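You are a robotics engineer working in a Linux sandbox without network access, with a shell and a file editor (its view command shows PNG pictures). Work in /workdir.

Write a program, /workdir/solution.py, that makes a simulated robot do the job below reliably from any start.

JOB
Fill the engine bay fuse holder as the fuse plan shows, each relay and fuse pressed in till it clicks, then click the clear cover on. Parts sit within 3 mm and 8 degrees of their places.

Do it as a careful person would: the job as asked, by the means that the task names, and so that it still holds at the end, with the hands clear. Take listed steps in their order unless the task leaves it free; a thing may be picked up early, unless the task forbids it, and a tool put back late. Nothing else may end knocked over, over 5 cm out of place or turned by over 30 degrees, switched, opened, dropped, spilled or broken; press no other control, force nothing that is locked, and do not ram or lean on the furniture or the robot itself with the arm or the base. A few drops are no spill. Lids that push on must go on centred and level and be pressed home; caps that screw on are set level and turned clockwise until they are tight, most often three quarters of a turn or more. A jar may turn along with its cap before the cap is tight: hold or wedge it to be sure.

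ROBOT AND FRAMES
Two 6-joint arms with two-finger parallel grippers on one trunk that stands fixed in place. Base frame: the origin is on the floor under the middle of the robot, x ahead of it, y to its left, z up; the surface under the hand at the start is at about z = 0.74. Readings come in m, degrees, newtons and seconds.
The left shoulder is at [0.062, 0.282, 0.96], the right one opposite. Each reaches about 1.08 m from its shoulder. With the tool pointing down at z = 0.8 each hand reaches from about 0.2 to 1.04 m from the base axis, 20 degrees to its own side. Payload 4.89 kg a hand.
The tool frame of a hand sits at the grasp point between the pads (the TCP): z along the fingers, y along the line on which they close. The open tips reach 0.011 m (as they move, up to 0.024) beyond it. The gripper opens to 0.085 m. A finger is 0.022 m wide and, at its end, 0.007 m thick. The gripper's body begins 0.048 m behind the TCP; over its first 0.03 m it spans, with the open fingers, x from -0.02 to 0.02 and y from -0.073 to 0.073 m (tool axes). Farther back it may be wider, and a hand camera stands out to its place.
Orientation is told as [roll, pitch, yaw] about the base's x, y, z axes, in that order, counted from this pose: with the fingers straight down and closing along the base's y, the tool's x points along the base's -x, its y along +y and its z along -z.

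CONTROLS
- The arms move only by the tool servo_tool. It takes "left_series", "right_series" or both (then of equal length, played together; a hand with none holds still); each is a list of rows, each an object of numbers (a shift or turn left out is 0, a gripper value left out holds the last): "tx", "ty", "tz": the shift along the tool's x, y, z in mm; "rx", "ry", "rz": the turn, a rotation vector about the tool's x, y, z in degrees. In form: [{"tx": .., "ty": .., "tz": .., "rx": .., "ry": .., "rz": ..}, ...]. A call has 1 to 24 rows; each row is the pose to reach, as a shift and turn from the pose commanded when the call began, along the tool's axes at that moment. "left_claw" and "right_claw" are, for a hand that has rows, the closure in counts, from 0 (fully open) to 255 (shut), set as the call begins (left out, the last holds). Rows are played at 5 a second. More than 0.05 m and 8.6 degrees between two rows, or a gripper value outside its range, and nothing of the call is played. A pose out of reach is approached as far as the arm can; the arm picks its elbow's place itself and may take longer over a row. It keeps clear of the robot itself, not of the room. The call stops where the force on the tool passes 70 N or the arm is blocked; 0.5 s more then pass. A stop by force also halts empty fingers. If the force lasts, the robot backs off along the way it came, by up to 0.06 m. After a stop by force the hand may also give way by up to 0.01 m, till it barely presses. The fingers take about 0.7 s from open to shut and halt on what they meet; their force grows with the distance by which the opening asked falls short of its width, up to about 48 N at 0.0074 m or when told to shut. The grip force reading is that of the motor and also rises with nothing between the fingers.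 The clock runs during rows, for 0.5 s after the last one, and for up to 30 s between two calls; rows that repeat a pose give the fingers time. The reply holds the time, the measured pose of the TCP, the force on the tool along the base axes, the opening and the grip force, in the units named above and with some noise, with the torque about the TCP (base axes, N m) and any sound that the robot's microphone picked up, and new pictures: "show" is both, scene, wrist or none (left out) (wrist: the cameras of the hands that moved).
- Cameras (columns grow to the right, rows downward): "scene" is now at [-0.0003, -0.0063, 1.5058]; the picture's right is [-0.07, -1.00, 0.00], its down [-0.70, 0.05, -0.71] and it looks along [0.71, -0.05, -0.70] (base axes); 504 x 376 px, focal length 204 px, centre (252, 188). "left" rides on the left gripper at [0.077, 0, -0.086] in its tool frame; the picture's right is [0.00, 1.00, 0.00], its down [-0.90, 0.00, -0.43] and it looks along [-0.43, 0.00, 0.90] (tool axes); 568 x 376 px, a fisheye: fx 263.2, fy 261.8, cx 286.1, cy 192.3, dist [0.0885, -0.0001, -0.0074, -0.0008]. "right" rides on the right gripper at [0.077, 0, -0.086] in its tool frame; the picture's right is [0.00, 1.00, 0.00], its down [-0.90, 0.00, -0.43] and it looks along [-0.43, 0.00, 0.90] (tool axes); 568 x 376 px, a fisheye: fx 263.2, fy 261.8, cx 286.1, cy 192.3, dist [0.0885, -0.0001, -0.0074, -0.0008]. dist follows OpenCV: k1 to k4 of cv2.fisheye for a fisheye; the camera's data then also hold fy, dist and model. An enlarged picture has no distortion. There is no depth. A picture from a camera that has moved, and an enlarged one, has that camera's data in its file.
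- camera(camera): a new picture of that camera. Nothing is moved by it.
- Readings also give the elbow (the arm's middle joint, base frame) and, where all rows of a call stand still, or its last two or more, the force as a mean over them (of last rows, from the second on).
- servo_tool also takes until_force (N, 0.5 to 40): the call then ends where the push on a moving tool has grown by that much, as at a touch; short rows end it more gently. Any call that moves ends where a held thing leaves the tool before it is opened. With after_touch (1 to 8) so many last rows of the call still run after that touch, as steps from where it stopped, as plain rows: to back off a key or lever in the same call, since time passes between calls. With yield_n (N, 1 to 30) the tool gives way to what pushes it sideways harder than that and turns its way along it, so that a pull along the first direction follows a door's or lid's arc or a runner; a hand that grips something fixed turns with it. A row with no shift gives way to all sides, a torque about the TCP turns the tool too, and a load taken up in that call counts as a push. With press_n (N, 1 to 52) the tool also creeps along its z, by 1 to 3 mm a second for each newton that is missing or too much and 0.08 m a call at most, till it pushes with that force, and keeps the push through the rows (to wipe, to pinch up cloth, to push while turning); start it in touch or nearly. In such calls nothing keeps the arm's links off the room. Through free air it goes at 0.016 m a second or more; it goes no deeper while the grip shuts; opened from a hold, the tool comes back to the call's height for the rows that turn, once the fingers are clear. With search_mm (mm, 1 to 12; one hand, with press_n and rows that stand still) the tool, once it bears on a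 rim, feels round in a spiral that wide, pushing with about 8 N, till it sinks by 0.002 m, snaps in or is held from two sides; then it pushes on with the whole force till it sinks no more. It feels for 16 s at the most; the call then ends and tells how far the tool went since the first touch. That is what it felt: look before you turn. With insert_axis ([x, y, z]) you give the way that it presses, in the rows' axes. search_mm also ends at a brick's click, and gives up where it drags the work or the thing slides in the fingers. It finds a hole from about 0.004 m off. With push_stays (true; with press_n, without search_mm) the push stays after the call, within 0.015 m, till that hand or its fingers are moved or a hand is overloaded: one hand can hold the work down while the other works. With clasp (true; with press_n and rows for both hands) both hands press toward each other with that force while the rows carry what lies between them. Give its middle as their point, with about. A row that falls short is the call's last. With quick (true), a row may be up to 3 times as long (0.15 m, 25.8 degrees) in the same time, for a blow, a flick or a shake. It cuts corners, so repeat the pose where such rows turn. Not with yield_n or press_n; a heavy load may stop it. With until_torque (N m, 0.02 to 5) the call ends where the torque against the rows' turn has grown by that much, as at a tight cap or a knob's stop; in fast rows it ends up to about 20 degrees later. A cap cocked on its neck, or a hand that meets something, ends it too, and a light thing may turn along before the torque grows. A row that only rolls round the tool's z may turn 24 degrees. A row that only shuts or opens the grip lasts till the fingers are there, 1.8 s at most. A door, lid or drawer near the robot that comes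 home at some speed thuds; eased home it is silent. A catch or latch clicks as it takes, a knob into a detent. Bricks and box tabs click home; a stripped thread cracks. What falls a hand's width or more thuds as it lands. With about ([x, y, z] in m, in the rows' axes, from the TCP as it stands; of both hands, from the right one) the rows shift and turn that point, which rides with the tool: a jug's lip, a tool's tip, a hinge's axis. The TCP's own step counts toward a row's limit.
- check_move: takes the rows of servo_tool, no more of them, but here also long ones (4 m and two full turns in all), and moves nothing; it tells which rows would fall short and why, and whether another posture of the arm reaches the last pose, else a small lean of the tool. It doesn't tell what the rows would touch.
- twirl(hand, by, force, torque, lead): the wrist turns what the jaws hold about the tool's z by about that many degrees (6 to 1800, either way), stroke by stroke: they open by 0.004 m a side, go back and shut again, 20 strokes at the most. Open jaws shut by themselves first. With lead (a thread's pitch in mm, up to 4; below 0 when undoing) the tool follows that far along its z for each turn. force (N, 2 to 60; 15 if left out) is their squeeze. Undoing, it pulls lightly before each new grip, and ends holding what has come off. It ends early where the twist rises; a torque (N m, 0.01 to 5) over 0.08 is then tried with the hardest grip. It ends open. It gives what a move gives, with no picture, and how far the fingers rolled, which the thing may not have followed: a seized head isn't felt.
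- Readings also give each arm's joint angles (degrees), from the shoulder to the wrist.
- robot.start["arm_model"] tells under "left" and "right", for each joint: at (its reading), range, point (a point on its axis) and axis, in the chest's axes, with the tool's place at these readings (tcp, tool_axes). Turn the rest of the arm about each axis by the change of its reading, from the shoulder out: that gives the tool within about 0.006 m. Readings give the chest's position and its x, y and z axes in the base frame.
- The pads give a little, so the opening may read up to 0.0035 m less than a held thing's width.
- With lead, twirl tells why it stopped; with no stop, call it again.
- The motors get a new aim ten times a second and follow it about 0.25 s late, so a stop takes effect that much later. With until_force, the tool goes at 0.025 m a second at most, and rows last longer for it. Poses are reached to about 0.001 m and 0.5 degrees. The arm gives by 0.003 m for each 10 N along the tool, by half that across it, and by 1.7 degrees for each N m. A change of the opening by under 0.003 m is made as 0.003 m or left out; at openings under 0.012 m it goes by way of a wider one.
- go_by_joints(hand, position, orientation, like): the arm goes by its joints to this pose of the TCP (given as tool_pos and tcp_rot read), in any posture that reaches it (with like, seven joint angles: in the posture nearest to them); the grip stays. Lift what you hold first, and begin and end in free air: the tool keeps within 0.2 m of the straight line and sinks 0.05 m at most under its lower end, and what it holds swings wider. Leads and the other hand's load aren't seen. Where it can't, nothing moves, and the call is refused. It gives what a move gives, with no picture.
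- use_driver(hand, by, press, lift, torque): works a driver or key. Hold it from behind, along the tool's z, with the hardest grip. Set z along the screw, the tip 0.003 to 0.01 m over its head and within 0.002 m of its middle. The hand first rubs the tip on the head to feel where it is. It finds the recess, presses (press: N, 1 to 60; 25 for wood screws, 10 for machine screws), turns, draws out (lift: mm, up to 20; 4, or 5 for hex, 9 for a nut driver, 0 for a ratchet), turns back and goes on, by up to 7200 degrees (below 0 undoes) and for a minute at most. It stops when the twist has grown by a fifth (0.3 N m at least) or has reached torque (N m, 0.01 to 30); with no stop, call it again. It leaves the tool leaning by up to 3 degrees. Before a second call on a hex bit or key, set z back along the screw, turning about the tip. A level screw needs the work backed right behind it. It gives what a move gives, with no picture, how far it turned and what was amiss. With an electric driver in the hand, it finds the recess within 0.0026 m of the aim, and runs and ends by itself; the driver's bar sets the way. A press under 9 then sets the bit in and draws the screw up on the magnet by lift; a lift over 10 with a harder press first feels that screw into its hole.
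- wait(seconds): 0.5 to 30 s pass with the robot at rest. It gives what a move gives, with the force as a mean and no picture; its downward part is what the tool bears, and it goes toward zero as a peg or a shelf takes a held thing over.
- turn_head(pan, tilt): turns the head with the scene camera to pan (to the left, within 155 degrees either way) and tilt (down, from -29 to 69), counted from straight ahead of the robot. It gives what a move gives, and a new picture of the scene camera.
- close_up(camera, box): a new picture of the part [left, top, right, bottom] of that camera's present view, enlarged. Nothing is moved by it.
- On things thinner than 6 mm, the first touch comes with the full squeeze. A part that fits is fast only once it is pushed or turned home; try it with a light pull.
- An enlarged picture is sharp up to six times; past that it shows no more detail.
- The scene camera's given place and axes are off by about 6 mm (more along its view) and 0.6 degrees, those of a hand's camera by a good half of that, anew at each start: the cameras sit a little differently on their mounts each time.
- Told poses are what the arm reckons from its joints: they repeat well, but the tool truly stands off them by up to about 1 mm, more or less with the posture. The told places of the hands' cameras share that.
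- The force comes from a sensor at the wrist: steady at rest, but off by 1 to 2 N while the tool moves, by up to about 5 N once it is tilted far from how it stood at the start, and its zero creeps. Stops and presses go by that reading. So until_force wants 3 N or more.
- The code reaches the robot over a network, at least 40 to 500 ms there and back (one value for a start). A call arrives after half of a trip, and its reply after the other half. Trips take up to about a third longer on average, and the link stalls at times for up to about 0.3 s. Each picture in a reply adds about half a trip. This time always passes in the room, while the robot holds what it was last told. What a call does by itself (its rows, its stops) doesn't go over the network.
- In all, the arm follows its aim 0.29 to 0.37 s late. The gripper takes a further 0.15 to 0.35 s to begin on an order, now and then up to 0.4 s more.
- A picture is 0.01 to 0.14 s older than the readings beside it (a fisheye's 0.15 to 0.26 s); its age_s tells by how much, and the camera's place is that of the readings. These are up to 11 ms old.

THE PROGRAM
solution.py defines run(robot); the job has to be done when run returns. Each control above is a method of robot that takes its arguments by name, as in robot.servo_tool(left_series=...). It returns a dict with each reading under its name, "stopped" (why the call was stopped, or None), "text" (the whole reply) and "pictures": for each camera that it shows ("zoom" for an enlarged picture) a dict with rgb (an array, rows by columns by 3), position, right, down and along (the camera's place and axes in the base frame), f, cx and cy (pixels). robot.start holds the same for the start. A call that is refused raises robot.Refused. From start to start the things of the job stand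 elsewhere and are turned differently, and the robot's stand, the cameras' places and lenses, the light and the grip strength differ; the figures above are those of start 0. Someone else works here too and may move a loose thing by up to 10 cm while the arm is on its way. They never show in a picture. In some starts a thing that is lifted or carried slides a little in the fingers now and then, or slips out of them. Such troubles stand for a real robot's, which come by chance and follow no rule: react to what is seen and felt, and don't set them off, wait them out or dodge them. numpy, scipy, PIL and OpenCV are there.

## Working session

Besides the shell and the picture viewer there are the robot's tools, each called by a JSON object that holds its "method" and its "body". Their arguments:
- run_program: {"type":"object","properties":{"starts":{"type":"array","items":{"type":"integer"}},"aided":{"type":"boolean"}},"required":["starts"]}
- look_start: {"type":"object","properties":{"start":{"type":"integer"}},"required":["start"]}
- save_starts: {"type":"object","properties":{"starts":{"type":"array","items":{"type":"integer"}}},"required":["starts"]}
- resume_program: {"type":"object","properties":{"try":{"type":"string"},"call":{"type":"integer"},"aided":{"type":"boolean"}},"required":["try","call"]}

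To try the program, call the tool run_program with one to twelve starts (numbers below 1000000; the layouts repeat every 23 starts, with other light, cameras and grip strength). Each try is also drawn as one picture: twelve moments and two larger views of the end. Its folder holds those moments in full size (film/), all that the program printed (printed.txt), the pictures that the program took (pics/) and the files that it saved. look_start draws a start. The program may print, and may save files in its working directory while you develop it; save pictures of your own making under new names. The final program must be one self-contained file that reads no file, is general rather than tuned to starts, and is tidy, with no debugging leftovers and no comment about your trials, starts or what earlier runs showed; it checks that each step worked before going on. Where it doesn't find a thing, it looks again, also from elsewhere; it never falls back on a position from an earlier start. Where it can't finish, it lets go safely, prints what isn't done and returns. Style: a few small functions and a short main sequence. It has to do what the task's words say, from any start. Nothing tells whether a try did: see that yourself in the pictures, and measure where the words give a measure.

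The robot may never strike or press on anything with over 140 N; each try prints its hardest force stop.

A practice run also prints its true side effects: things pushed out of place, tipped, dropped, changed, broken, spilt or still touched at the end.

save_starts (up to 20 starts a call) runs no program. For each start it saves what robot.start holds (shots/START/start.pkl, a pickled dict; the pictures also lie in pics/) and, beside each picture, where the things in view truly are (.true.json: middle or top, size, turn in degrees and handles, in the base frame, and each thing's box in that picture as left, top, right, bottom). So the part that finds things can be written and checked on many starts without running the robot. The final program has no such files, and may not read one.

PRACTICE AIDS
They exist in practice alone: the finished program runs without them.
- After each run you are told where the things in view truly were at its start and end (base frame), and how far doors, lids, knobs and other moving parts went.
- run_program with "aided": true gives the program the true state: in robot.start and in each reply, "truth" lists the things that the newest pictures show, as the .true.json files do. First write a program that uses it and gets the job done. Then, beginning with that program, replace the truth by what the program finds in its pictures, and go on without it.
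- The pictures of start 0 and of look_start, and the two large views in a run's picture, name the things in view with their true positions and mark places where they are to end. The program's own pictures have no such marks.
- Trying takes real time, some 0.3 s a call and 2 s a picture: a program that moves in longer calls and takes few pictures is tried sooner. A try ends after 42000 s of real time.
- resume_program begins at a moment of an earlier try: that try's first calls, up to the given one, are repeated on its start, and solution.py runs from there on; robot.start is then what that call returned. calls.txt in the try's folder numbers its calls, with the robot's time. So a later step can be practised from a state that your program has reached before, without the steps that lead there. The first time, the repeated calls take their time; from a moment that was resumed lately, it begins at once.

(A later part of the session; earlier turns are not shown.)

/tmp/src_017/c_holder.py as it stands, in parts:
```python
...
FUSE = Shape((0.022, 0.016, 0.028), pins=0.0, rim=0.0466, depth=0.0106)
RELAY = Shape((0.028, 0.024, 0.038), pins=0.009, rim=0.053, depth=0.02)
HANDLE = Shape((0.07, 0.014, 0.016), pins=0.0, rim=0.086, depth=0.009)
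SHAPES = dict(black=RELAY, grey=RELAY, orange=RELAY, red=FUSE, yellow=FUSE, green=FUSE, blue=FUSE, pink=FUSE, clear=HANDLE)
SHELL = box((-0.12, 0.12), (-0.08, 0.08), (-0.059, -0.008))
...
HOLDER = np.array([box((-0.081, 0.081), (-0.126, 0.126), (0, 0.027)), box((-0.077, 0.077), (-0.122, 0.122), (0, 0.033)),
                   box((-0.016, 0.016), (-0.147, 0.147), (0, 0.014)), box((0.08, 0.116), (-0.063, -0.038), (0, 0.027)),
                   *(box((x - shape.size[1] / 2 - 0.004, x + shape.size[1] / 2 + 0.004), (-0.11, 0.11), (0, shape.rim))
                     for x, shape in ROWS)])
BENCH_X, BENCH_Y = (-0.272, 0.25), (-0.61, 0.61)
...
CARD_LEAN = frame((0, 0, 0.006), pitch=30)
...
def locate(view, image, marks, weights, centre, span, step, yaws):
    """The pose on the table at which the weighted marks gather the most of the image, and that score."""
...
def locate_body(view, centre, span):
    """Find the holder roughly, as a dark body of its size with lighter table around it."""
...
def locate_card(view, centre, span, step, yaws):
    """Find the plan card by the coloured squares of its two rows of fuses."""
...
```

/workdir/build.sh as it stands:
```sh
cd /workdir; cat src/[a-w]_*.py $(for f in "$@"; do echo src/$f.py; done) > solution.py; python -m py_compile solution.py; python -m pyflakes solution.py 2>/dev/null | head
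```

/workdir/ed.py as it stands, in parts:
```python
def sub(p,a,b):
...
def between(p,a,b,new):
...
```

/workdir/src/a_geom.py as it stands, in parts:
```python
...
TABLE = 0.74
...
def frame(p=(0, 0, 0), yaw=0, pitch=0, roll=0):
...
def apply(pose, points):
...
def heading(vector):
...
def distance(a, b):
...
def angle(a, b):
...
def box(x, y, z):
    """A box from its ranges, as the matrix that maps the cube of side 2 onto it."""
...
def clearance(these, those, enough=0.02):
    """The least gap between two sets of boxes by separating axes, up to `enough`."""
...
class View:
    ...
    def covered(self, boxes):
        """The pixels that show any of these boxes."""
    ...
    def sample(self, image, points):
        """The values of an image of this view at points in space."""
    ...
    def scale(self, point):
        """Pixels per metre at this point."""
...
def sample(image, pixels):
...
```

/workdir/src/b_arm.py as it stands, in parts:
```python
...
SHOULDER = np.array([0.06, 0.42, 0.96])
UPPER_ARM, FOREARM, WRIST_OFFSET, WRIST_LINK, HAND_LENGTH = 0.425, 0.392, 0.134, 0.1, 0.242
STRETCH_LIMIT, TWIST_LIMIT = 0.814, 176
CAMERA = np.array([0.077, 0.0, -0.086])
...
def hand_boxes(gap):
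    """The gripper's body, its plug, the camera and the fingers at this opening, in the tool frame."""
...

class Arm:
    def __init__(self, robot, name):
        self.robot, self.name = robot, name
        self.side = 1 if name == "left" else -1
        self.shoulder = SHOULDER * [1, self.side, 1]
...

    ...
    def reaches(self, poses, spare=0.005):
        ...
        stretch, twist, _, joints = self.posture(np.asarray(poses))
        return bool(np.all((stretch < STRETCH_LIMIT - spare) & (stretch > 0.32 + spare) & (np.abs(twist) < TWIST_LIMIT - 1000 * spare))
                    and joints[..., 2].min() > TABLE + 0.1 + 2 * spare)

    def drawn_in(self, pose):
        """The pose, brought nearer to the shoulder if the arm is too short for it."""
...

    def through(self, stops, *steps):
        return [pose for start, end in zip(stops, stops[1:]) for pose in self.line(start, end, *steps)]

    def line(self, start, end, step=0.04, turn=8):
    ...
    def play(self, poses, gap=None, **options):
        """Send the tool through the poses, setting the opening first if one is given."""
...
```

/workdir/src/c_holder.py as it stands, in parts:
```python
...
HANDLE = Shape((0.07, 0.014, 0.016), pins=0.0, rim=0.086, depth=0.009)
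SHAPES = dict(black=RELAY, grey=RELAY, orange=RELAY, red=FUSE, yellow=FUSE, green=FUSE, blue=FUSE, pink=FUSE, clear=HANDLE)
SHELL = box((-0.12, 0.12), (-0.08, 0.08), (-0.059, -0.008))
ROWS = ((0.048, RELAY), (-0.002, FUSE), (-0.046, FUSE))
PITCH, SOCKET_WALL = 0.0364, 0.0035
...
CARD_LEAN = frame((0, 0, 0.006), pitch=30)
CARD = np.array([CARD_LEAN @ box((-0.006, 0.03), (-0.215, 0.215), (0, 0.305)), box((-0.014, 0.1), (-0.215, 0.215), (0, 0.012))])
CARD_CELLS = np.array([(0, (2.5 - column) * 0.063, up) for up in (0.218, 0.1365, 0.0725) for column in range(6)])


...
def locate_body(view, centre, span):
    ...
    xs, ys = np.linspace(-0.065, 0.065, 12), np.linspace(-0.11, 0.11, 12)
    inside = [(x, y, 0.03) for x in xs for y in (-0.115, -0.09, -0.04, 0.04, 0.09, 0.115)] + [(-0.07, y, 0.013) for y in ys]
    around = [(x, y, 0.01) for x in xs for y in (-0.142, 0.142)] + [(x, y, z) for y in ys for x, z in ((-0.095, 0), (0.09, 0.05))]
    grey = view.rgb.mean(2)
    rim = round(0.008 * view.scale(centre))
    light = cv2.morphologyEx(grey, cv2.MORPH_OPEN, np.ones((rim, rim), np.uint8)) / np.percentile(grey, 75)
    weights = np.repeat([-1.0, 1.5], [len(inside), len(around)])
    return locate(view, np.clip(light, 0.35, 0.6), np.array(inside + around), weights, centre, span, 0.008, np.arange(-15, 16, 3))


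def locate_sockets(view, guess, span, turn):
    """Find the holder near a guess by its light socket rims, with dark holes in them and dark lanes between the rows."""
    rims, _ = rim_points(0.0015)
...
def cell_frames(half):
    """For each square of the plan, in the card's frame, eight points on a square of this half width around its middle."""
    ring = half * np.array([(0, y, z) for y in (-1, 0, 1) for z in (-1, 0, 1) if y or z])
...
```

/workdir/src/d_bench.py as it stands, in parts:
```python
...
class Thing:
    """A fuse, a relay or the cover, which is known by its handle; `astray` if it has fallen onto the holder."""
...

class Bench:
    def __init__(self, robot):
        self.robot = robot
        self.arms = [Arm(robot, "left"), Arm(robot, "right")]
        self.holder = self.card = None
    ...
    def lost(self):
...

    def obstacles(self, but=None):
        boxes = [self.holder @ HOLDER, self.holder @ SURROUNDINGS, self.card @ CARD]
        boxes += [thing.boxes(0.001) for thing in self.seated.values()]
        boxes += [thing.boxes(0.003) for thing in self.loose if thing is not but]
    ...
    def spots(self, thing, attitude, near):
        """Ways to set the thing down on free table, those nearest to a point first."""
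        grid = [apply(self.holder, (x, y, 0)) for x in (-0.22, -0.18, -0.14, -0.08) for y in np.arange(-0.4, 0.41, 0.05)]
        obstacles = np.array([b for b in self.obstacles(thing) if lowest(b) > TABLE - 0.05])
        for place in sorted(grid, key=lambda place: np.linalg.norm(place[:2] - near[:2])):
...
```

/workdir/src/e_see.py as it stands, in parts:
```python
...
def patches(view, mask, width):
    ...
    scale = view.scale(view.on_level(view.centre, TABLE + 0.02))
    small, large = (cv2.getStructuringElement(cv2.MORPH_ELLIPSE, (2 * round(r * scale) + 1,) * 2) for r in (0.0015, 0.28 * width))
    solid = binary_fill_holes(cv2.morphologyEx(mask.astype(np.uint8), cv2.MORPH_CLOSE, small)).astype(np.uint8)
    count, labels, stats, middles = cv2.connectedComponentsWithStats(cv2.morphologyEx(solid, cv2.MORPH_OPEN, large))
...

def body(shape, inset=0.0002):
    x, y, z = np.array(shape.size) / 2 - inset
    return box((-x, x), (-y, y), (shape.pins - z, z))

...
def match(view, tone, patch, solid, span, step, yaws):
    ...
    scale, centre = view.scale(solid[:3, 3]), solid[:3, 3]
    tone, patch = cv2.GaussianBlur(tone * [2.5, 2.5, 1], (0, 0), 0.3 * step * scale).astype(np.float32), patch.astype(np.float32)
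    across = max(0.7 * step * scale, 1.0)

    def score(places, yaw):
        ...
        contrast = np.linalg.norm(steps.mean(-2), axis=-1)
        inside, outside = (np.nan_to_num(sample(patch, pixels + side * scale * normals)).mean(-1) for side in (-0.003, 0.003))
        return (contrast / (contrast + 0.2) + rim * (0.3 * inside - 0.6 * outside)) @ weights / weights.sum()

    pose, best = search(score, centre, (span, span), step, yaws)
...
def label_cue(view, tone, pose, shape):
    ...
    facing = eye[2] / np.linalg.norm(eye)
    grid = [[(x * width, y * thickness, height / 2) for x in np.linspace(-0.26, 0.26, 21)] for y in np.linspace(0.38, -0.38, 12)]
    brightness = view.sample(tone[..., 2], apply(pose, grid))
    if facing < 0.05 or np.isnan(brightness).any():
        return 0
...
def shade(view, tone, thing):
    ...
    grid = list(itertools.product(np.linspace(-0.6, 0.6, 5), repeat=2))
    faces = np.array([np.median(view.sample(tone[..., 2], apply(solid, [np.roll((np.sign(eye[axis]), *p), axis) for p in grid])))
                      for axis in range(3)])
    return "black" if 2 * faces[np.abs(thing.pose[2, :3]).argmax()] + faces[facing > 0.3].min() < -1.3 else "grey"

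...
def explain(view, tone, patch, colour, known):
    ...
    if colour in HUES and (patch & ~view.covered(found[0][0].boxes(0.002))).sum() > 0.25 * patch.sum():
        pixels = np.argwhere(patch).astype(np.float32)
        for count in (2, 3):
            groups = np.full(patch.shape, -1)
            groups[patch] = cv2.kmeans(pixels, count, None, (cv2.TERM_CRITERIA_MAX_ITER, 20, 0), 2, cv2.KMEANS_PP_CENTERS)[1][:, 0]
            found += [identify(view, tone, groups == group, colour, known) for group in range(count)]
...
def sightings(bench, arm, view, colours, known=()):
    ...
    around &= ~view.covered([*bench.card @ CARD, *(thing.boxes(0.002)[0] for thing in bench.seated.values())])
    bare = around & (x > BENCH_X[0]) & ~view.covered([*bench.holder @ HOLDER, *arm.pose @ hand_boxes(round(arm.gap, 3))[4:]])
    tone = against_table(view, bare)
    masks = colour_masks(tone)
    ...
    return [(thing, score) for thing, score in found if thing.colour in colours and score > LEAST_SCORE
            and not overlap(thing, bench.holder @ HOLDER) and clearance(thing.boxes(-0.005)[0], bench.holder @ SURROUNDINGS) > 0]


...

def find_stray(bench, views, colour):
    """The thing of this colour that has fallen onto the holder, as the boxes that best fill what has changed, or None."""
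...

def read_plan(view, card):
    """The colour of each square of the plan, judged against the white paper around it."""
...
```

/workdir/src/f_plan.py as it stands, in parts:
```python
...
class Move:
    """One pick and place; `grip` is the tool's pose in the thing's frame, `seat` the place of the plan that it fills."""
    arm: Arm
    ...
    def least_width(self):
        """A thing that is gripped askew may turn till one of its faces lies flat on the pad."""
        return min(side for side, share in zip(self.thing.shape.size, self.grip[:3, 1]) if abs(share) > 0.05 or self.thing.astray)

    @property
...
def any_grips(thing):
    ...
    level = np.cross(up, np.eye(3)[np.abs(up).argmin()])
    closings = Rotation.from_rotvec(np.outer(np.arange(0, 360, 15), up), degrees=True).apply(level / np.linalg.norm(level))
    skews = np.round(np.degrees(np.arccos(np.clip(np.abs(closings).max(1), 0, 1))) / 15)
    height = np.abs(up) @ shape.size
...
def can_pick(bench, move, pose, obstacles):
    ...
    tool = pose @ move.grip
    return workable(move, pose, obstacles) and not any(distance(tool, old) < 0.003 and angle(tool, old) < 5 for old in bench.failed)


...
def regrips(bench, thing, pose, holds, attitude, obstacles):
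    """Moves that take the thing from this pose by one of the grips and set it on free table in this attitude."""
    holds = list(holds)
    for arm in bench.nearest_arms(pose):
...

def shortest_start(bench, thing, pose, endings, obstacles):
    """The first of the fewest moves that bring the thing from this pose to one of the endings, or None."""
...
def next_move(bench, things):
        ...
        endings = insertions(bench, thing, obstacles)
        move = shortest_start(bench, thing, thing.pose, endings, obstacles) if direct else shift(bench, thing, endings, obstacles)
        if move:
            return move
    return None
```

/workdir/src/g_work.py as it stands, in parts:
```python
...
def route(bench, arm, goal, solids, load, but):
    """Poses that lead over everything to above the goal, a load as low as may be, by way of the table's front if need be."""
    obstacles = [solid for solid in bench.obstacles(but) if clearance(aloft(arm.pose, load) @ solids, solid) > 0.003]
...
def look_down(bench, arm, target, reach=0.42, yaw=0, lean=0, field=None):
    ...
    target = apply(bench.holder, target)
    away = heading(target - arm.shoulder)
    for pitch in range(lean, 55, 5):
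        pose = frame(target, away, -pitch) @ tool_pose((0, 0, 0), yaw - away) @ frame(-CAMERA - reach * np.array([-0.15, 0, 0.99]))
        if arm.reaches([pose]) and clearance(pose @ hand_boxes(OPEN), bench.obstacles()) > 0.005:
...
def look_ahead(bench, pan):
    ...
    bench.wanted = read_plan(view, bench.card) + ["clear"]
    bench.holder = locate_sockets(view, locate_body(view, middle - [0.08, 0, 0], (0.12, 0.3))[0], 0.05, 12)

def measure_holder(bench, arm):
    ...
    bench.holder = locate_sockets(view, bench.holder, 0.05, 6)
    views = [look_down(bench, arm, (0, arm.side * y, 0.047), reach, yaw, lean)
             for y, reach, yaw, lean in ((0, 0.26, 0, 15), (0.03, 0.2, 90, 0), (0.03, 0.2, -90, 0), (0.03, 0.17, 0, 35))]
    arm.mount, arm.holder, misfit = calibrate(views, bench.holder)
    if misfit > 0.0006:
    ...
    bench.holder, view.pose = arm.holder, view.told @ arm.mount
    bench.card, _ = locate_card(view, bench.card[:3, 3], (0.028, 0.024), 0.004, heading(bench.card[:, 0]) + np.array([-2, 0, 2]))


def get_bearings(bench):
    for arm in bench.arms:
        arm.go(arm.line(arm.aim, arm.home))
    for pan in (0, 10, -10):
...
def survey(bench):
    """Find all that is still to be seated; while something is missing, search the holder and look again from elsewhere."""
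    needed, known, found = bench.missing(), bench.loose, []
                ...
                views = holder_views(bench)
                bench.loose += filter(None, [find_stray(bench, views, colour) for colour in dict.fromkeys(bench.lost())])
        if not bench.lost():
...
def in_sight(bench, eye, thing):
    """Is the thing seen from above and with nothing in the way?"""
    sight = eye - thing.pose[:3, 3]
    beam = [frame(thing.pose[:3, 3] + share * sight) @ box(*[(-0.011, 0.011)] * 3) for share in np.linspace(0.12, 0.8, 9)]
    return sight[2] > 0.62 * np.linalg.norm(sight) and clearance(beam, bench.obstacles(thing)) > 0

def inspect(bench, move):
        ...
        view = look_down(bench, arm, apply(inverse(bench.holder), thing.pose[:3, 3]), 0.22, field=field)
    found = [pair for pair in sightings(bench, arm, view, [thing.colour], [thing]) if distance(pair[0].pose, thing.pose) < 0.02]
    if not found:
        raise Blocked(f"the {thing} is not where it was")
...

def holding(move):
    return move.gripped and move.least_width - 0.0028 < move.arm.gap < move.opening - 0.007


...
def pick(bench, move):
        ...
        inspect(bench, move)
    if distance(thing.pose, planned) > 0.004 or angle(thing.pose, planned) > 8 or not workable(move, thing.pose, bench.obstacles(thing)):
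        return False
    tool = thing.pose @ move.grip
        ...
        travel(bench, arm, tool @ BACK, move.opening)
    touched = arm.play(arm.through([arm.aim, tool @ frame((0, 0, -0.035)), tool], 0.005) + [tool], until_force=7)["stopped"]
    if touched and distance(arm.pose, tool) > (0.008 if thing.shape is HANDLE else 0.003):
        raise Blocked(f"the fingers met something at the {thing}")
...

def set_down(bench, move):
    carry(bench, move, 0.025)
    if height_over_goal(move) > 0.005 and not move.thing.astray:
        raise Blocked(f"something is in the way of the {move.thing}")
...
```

```bash
cd /workdir && cp -r src /tmp/src_020b && python - <<'E'
from ed import *
sub('b_arm.py','''UPPER_ARM, FOREARM, WRIST_OFFSET, WRIST_LINK, HAND_LENGTH = 0.425, 0.392, 0.134, 0.1, 0.242
STRETCH_LIMIT, TWIST_LIMIT = 0.814, 176''','''WRIST_OFFSET, WRIST_LINK, HAND_LENGTH = 0.134, 0.1, 0.242
FOLD_LIMIT, STRETCH_LIMIT, TWIST_LIMIT = 0.32, 0.814, 176''')
between('b_arm.py','        return bool(np.all((stretch','    def drawn_in','''        return bool(FOLD_LIMIT + spare < stretch.min() and stretch.max() < STRETCH_LIMIT - spare
                    and np.abs(twist).max() < TWIST_LIMIT - 1000 * spare
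                    and joints[..., 2].min() > TABLE + 0.1 + 2 * spare)

''')
sub('b_arm.py','''    def through(self, stops, *steps):
''','''    def through(self, stops, *steps):
        """Poses on the straight ways from each stop to the next."""
''')
sub('b_arm.py','''class Arm:
''','''class Arm:
    """One arm: `pose` is its tool as measured, `aim` as commanded, and `holder` the holder as this arm reckons it."""

''')
between('c_holder.py','SHAPES = ','SHELL','''SHAPES = dict(black=RELAY, grey=RELAY, orange=RELAY,
              red=FUSE, yellow=FUSE, green=FUSE, blue=FUSE, pink=FUSE, clear=HANDLE)
''')
between('c_holder.py','CARD = np','CARD_CELLS','''CARD = np.array([CARD_LEAN @ box((-0.006, 0.03), (-0.215, 0.215), (0, 0.305)),
                 box((-0.014, 0.1), (-0.215, 0.215), (0, 0.012))])
''')
between('c_holder.py','    inside = [(x, y, 0.03)','    grey = view','''    inside = [(x, y, 0.03) for x in xs for y in (-0.115, -0.09, -0.04, 0.04, 0.09, 0.115)]
    inside += [(-0.07, y, 0.013) for y in ys]
    around = [(x, y, 0.01) for x in xs for y in (-0.142, 0.142)]
    around += [(x, y, z) for y in ys for x, z in ((-0.095, 0), (0.09, 0.05))]
''')
sub('c_holder.py','''    weights = np.repeat([-1.0, 1.5], [len(inside), len(around)])
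    return locate(view, np.clip(light, 0.35, 0.6), np.array(inside + around), weights, centre, span, 0.008, np.arange(-15, 16, 3))''',
'''    marks, weights = np.array(inside + around), np.repeat([-1.0, 1.5], [len(inside), len(around)])
    return locate(view, np.clip(light, 0.35, 0.6), marks, weights, centre, span, 0.008, np.arange(-15, 16, 3))[0]''')
sub('g_work.py','locate_body(view, middle - [0.08, 0, 0], (0.12, 0.3))[0]','locate_body(view, middle - [0.08, 0, 0], (0.12, 0.3))')
sub('c_holder.py','with dark holes in them and dark lanes between the rows','the dark holes and the dark lanes between the rows')
sub('c_holder.py',"For each square of the plan, in the card's frame, eight points on a square of this half width around its middle.","Eight points at this half width around the middle of each square of the plan, in the card's frame.")
sub('d_bench.py','''        grid = [apply(self.holder, (x, y, 0)) for x in (-0.22, -0.18, -0.14, -0.08) for y in np.arange(-0.4, 0.41, 0.05)]
''','''        grid = apply(self.holder, list(itertools.product((-0.22, -0.18, -0.14, -0.08), np.arange(-8, 9) * 0.05, [0])))
''')
sub('d_bench.py','''class Bench:
''','''class Bench:
    """The plan's colours, the things seated (`proud` if unclicked) and loose, and the tool poses of failed grips."""

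''')
sub('d_bench.py','''    def obstacles(self, but=None):
''','''    def obstacles(self, but=None):
        """The boxes of all that the hands have to keep clear of."""
''')
sub('e_see.py','''    small, large = (cv2.getStructuringElement(cv2.MORPH_ELLIPSE, (2 * round(r * scale) + 1,) * 2) for r in (0.0015, 0.28 * width))
''','''    small, large = (cv2.getStructuringElement(cv2.MORPH_ELLIPSE, (2 * round(radius * scale) + 1,) * 2)
                    for radius in (0.0015, 0.28 * width))
''')
sub('e_see.py','''def body(shape, inset=0.0002):
''','''def body(shape, inset=0.0002):
    """The box of a part without its pins."""
''')
sub('e_see.py','''    tone, patch = cv2.GaussianBlur(tone * [2.5, 2.5, 1], (0, 0), 0.3 * step * scale).astype(np.float32), patch.astype(np.float32)
    across = max(0.7 * step * scale, 1.0)
''','''    tone = cv2.GaussianBlur(tone * [2.5, 2.5, 1], (0, 0), 0.3 * step * scale).astype(np.float32)
    patch, across = patch.astype(np.float32), max(0.7 * step * scale, 1.0)
''')
sub('e_see.py','''        inside, outside = (np.nan_to_num(sample(patch, pixels + side * scale * normals)).mean(-1) for side in (-0.003, 0.003))
''','''        inside, outside = (np.nan_to_num(sample(patch, pixels + side * scale * normals)).mean(-1)
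                           for side in (-0.003, 0.003))
''')
sub('e_see.py','''    grid = [[(x * width, y * thickness, height / 2) for x in np.linspace(-0.26, 0.26, 21)] for y in np.linspace(0.38, -0.38, 12)]
''','''    grid = [[(x * width, y * thickness, height / 2) for x in np.linspace(-0.26, 0.26, 21)]
            for y in np.linspace(0.38, -0.38, 12)]
''')
between('e_see.py','    faces = np.array([np.median','    return "black" if 2','''    points = [[np.roll((np.sign(eye[axis]), *point), axis) for point in grid] for axis in range(3)]
    faces = np.median(view.sample(tone[..., 2], apply(solid, points)), 1)
''')
sub('e_see.py','''        pixels = np.argwhere(patch).astype(np.float32)
''','''        pixels, rounds = np.argwhere(patch).astype(np.float32), (cv2.TERM_CRITERIA_MAX_ITER, 20, 0)
''')
sub('e_see.py','None, (cv2.TERM_CRITERIA_MAX_ITER, 20, 0), 2','None, rounds, 2')
between('e_see.py','    bare = around','    tone = against','''    fingers = arm.pose @ hand_boxes(round(arm.gap, 3))[4:]
    bare = around & (x > BENCH_X[0]) & ~view.covered([*bench.holder @ HOLDER, *fingers])
''')
sub('e_see.py','''            and not overlap(thing, bench.holder @ HOLDER) and clearance(''','''            and not overlap(thing, bench.holder @ HOLDER)
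            and clearance(''')
between('e_see.py','def find_stray(','def read_plan','''def likeliest_place(bench, views, maps, blur):
    """The point on or just over the holder for which the maps of all views speak the most."""
    grid = apply(bench.holder, np.mgrid[-0.09:0.09:46j, -0.14:0.14:71j, 0.04:0.088:13j].T)
    votes = sum(view.sample(cv2.GaussianBlur(layers[-1], (0, 0), blur * view.scale(bench.holder[:3, 3])), grid)
                for view, layers in zip(views, maps))
    return grid.reshape(-1, 3)[np.nan_to_num(votes, nan=-9).argmax()]


def find_stray(bench, views, colour):
    """The thing of this colour that has fallen onto the holder, fitted to what has changed there, or None."""
    shape = SHAPES[colour]
    solids, span, tilt, attitudes = [body(shape)], 0.012, 60, ATTITUDES[:3]
    if shape is HANDLE:
        solids, span, tilt, attitudes = [body(shape), SHELL], 0.09, 35, [frame()] * 3
    maps = [evidence(view, before, colour) for view, before in zip(views, bench.reference)]
    middle = likeliest_place(bench, views, maps, span / 2)

    def placed(v, attitude):
        return frame(middle + v[:3], *v[3:]) @ attitude @ frame(-solids[-1][:3, 3])

    def misfit(v, attitude):
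        return -sum(layer[view.covered([solid])].sum() for view, layers in zip(views, maps)
                    for layer, solid in zip(layers, placed(v, attitude) @ solids))

    bounds = [(-span, span)] * 3 + [(-90, 90), (-tilt, tilt), (-tilt, tilt)]
    fits = [differential_evolution(misfit, bounds, (attitude,), popsize=10, maxiter=80, tol=0.003, polish=False, seed=i)
            for i, attitude in enumerate(attitudes)]
    best, attitude = min(zip(fits, attitudes), key=lambda pair: pair[0].fun)
    pose = placed(best.x, attitude)
    filled = -best.fun / sum(view.covered(pose @ solids).sum() for view in views)
    return Thing(colour, pose, astray=True) if filled > 0.15 else None


''')
sub('f_plan.py',"`seat` the place of the plan that it fills.","`seat` the place of the plan to fill.")
sub('f_plan.py','''        return min(side for side, share in zip(self.thing.shape.size, self.grip[:3, 1]) if abs(share) > 0.05 or self.thing.astray)
''','''        sides = zip(self.thing.shape.size, self.grip[:3, 1])
        return min(side for side, share in sides if abs(share) > 0.05 or self.thing.astray)
''')
sub('f_plan.py','''    closings = Rotation.from_rotvec(np.outer(np.arange(0, 360, 15), up), degrees=True).apply(level / np.linalg.norm(level))
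''','''    turns = Rotation.from_rotvec(np.outer(np.arange(0, 360, 15), up), degrees=True)
    closings = turns.apply(level / np.linalg.norm(level))
''')
sub('f_plan.py','''    return workable(move, pose, obstacles) and not any(distance(tool, old) < 0.003 and angle(tool, old) < 5 for old in bench.failed)
''','''    tried = any(distance(tool, old) < 0.003 and angle(tool, old) < 5 for old in bench.failed)
    return not tried and workable(move, pose, obstacles)
''')
between('f_plan.py','    holds = list(holds)','def shortest_start','''    holds, near = list(holds), (pose[:3, 3] + 2 * bench.holder[:3, 3]) / 3
    for arm in bench.nearest_arms(pose):
        moves = (Move(arm, thing, grip, pose) for grip in holds)
        moves = list(itertools.islice((move for move in moves if can_pick(bench, move, pose, obstacles)), 5))
        for there in itertools.islice(bench.spots(thing, attitude, near), 180 if moves else 0):
            move = next((move for move in moves if workable(move, there.pose, obstacles)), None)
            if move:
                yield replace(move, goal=there.pose)


''')
between('f_plan.py','        move = shortest_start(bench, thing, thing.pose, endings, obstacles) if','        if move:\n            return move','''        move = (shortest_start(bench, thing, thing.pose, endings, obstacles) if direct
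                else shift(bench, thing, endings, obstacles))
''')
sub('g_work.py',"Poses that lead over everything to above the goal, a load as low as may be, by way of the table's front if need be.","Poses that lead over everything to above the goal, with a load as low as may be, round the front if need be.")
sub('g_work.py','''    away = heading(target - arm.shoulder)
''','''    away, back = heading(target - arm.shoulder), frame(-CAMERA - reach * np.array([-0.15, 0, 0.99]))
''')
sub('g_work.py',"yaw - away) @ frame(-CAMERA - reach * np.array([-0.15, 0, 0.99]))","yaw - away) @ back")
sub('g_work.py','''    views = [look_down(bench, arm, (0, arm.side * y, 0.047), reach, yaw, lean)
             for y, reach, yaw, lean in ((0, 0.26, 0, 15), (0.03, 0.2, 90, 0), (0.03, 0.2, -90, 0), (0.03, 0.17, 0, 35))]
''','''    stances = (0, 0.26, 0, 15), (0.03, 0.2, 90, 0), (0.03, 0.2, -90, 0), (0.03, 0.17, 0, 35)
    views = [look_down(bench, arm, (0, arm.side * y, 0.047), reach, yaw, lean) for y, reach, yaw, lean in stances]
''')
sub('g_work.py','''    bench.card, _ = locate_card(view, bench.card[:3, 3], (0.028, 0.024), 0.004, heading(bench.card[:, 0]) + np.array([-2, 0, 2]))
''','''    yaws = heading(bench.card[:, 0]) + np.array([-2, 0, 2])
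    bench.card, _ = locate_card(view, bench.card[:3, 3], (0.028, 0.024), 0.004, yaws)
''')
sub('g_work.py',"Find all that is still to be seated; while something is missing, search the holder and look again from elsewhere.","Find all that is still to be seated; if something is missing, search the holder and look again from elsewhere.")
sub('g_work.py',"bench.loose += filter(None, [find_stray(bench, views, colour) for colour in dict.fromkeys(bench.lost())])","bench.loose += filter(None, [find_stray(bench, views, colour) for colour in sorted(set(bench.lost()))])")
sub('g_work.py','''    sight = eye - thing.pose[:3, 3]
    beam = [frame(thing.pose[:3, 3] + share * sight) @ box(*[(-0.011, 0.011)] * 3) for share in np.linspace(0.12, 0.8, 9)]
''','''    sight, cube = eye - thing.pose[:3, 3], box(*[(-0.011, 0.011)] * 3)
    beam = [frame(thing.pose[:3, 3] + share * sight) @ cube for share in np.linspace(0.12, 0.8, 9)]
''')
sub('g_work.py','''    found = [pair for pair in sightings(bench, arm, view, [thing.colour], [thing]) if distance(pair[0].pose, thing.pose) < 0.02]
''','''    found = [(seen, score) for seen, score in sightings(bench, arm, view, [thing.colour], [thing])
             if distance(seen.pose, thing.pose) < 0.02]
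''')
sub('g_work.py','''    if distance(thing.pose, planned) > 0.004 or angle(thing.pose, planned) > 8 or not workable(move, thing.pose, bench.obstacles(thing)):
''','''    as_planned = distance(thing.pose, planned) <= 0.004 and angle(thing.pose, planned) <= 8
    if not (as_planned and workable(move, thing.pose, bench.obstacles(thing))):
''')
sub('g_work.py','''    touched = arm.play(arm.through([arm.aim, tool @ frame((0, 0, -0.035)), tool], 0.005) + [tool], until_force=7)["stopped"]
''','''    approach = arm.through([arm.aim, tool @ frame((0, 0, -0.035)), tool], 0.005) + [tool]
    touched = arm.play(approach, until_force=7)["stopped"]
''')
sub('g_work.py','''def get_bearings(bench):
''','''def get_bearings(bench):
    """Take the hands out of the way, read the plan and measure the holder; on failure look again, further aside."""
''')
sub('g_work.py','''def holding(move):
''','''def holding(move):
    """Does the opening show that the thing is between the fingers?"""
''')
sub('g_work.py','''def set_down(bench, move):
''','''def set_down(bench, move):
    """Put the thing on the table at its goal."""
''')
E
sh build.sh; python t_lint.py; awk 'length>120{print FILENAME":"FNR": "$0}' src/[a-w]_*.py; timeout 300 python t_real.py '017_*'; cat t_re.py
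```

```text
unused def run
1277 lines 0 long 120
017_start0 43 5 ok
017_start10 45 5 ok
017_start11 45 5 ok
017_start24 42 6 ok
017_start28 41 5 ok
017_start4 46 5 ok
017_start6 41 5 ok
017_start7 43 5 ok
017_start8 41 4 ok
017_start9 43 5 ok
from dev import *
import collections
# replays all logged looks through the present code
R=collections.defaultdict(list); bad=[]
for n,L in outs(sys.argv[2]):
    F=[]
    for e in L:
        if e['tag']==sys.argv[1]=='inspect':
            b=bench_from(e['state']); v=VV(e); k=Thing(*e['known'][0])
            f=[p for p in sightings(b,NS(pose=e['tool'],gap=e['gap']),v,e['colours'],[k]) if distance(p[0].pose,k.pose)<0.02]
            old=[x for x in e['found'] if distance(x[1],k.pose)<0.02]
            if not f: print(n,e['n'],k.colour,'none','was',len(old)); continue
            t,s=max(f,key=lambda p:p[1]); R[k.colour].append(s)
            T=[u for u in things_of(e['truth']) if u.colour==t.colour and distance(t.pose,u.pose)<0.012]
            if T and angle(T[0].pose,t.pose)<10: R['err',k.colour].append(1000*distance(T[0].pose,t.pose))
            if not old or distance(old[0][1],t.pose)>0.002 or angle(old[0][1],t.pose)>5:
                print(n,e['n'],k.colour,round(s,2),'change',old and (round(1000*distance(old[0][1],t.pose),1),round(angle(old[0][1],t.pose))),'truth',T and (round(1000*distance(T[0].pose,t.pose),1),round(angle(T[0].pose,t.pose))))
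        if e['tag']==sys.argv[1]=='survey':
            if n=='016_start4' and e['n']>230: continue
            b=bench_from(e['state']); F+=sightings(b,NS(pose=e['tool'],gap=e['gap']),VV(e),e['colours'],b.loose)
        if e['tag']=='bench' and F:
            b=bench_from(e); T=best_of(F,b.missing())
            d=[min([(round(1000*distance(t.pose,u.pose)),round(angle(t.pose,u.pose))) for u in b.loose if u.colour==t.colour] or [(999,0)]) for t in T]
            for t in T: R[t.colour].append(max(s for u,s in F if u is t))
            extra=[(u.colour,round(float(s),2)) for u,s in F if all(distance(u.pose,t.pose)>0.02 or u.colour!=t.colour for t in T)]
            print(n,e['n'],len(T),len(b.missing()),[(t.colour,*x) for t,x in zip(T,d) if x[0]>3 or x[1]>10],'extra',extra); F=[]
for k,a in R.items(): print(k,len(a),np.percentile(a,[0,10,50,90,100]).round(2))
```

```bash
cd /workdir && sh build.sh x_log
```

```text
(no output)
```

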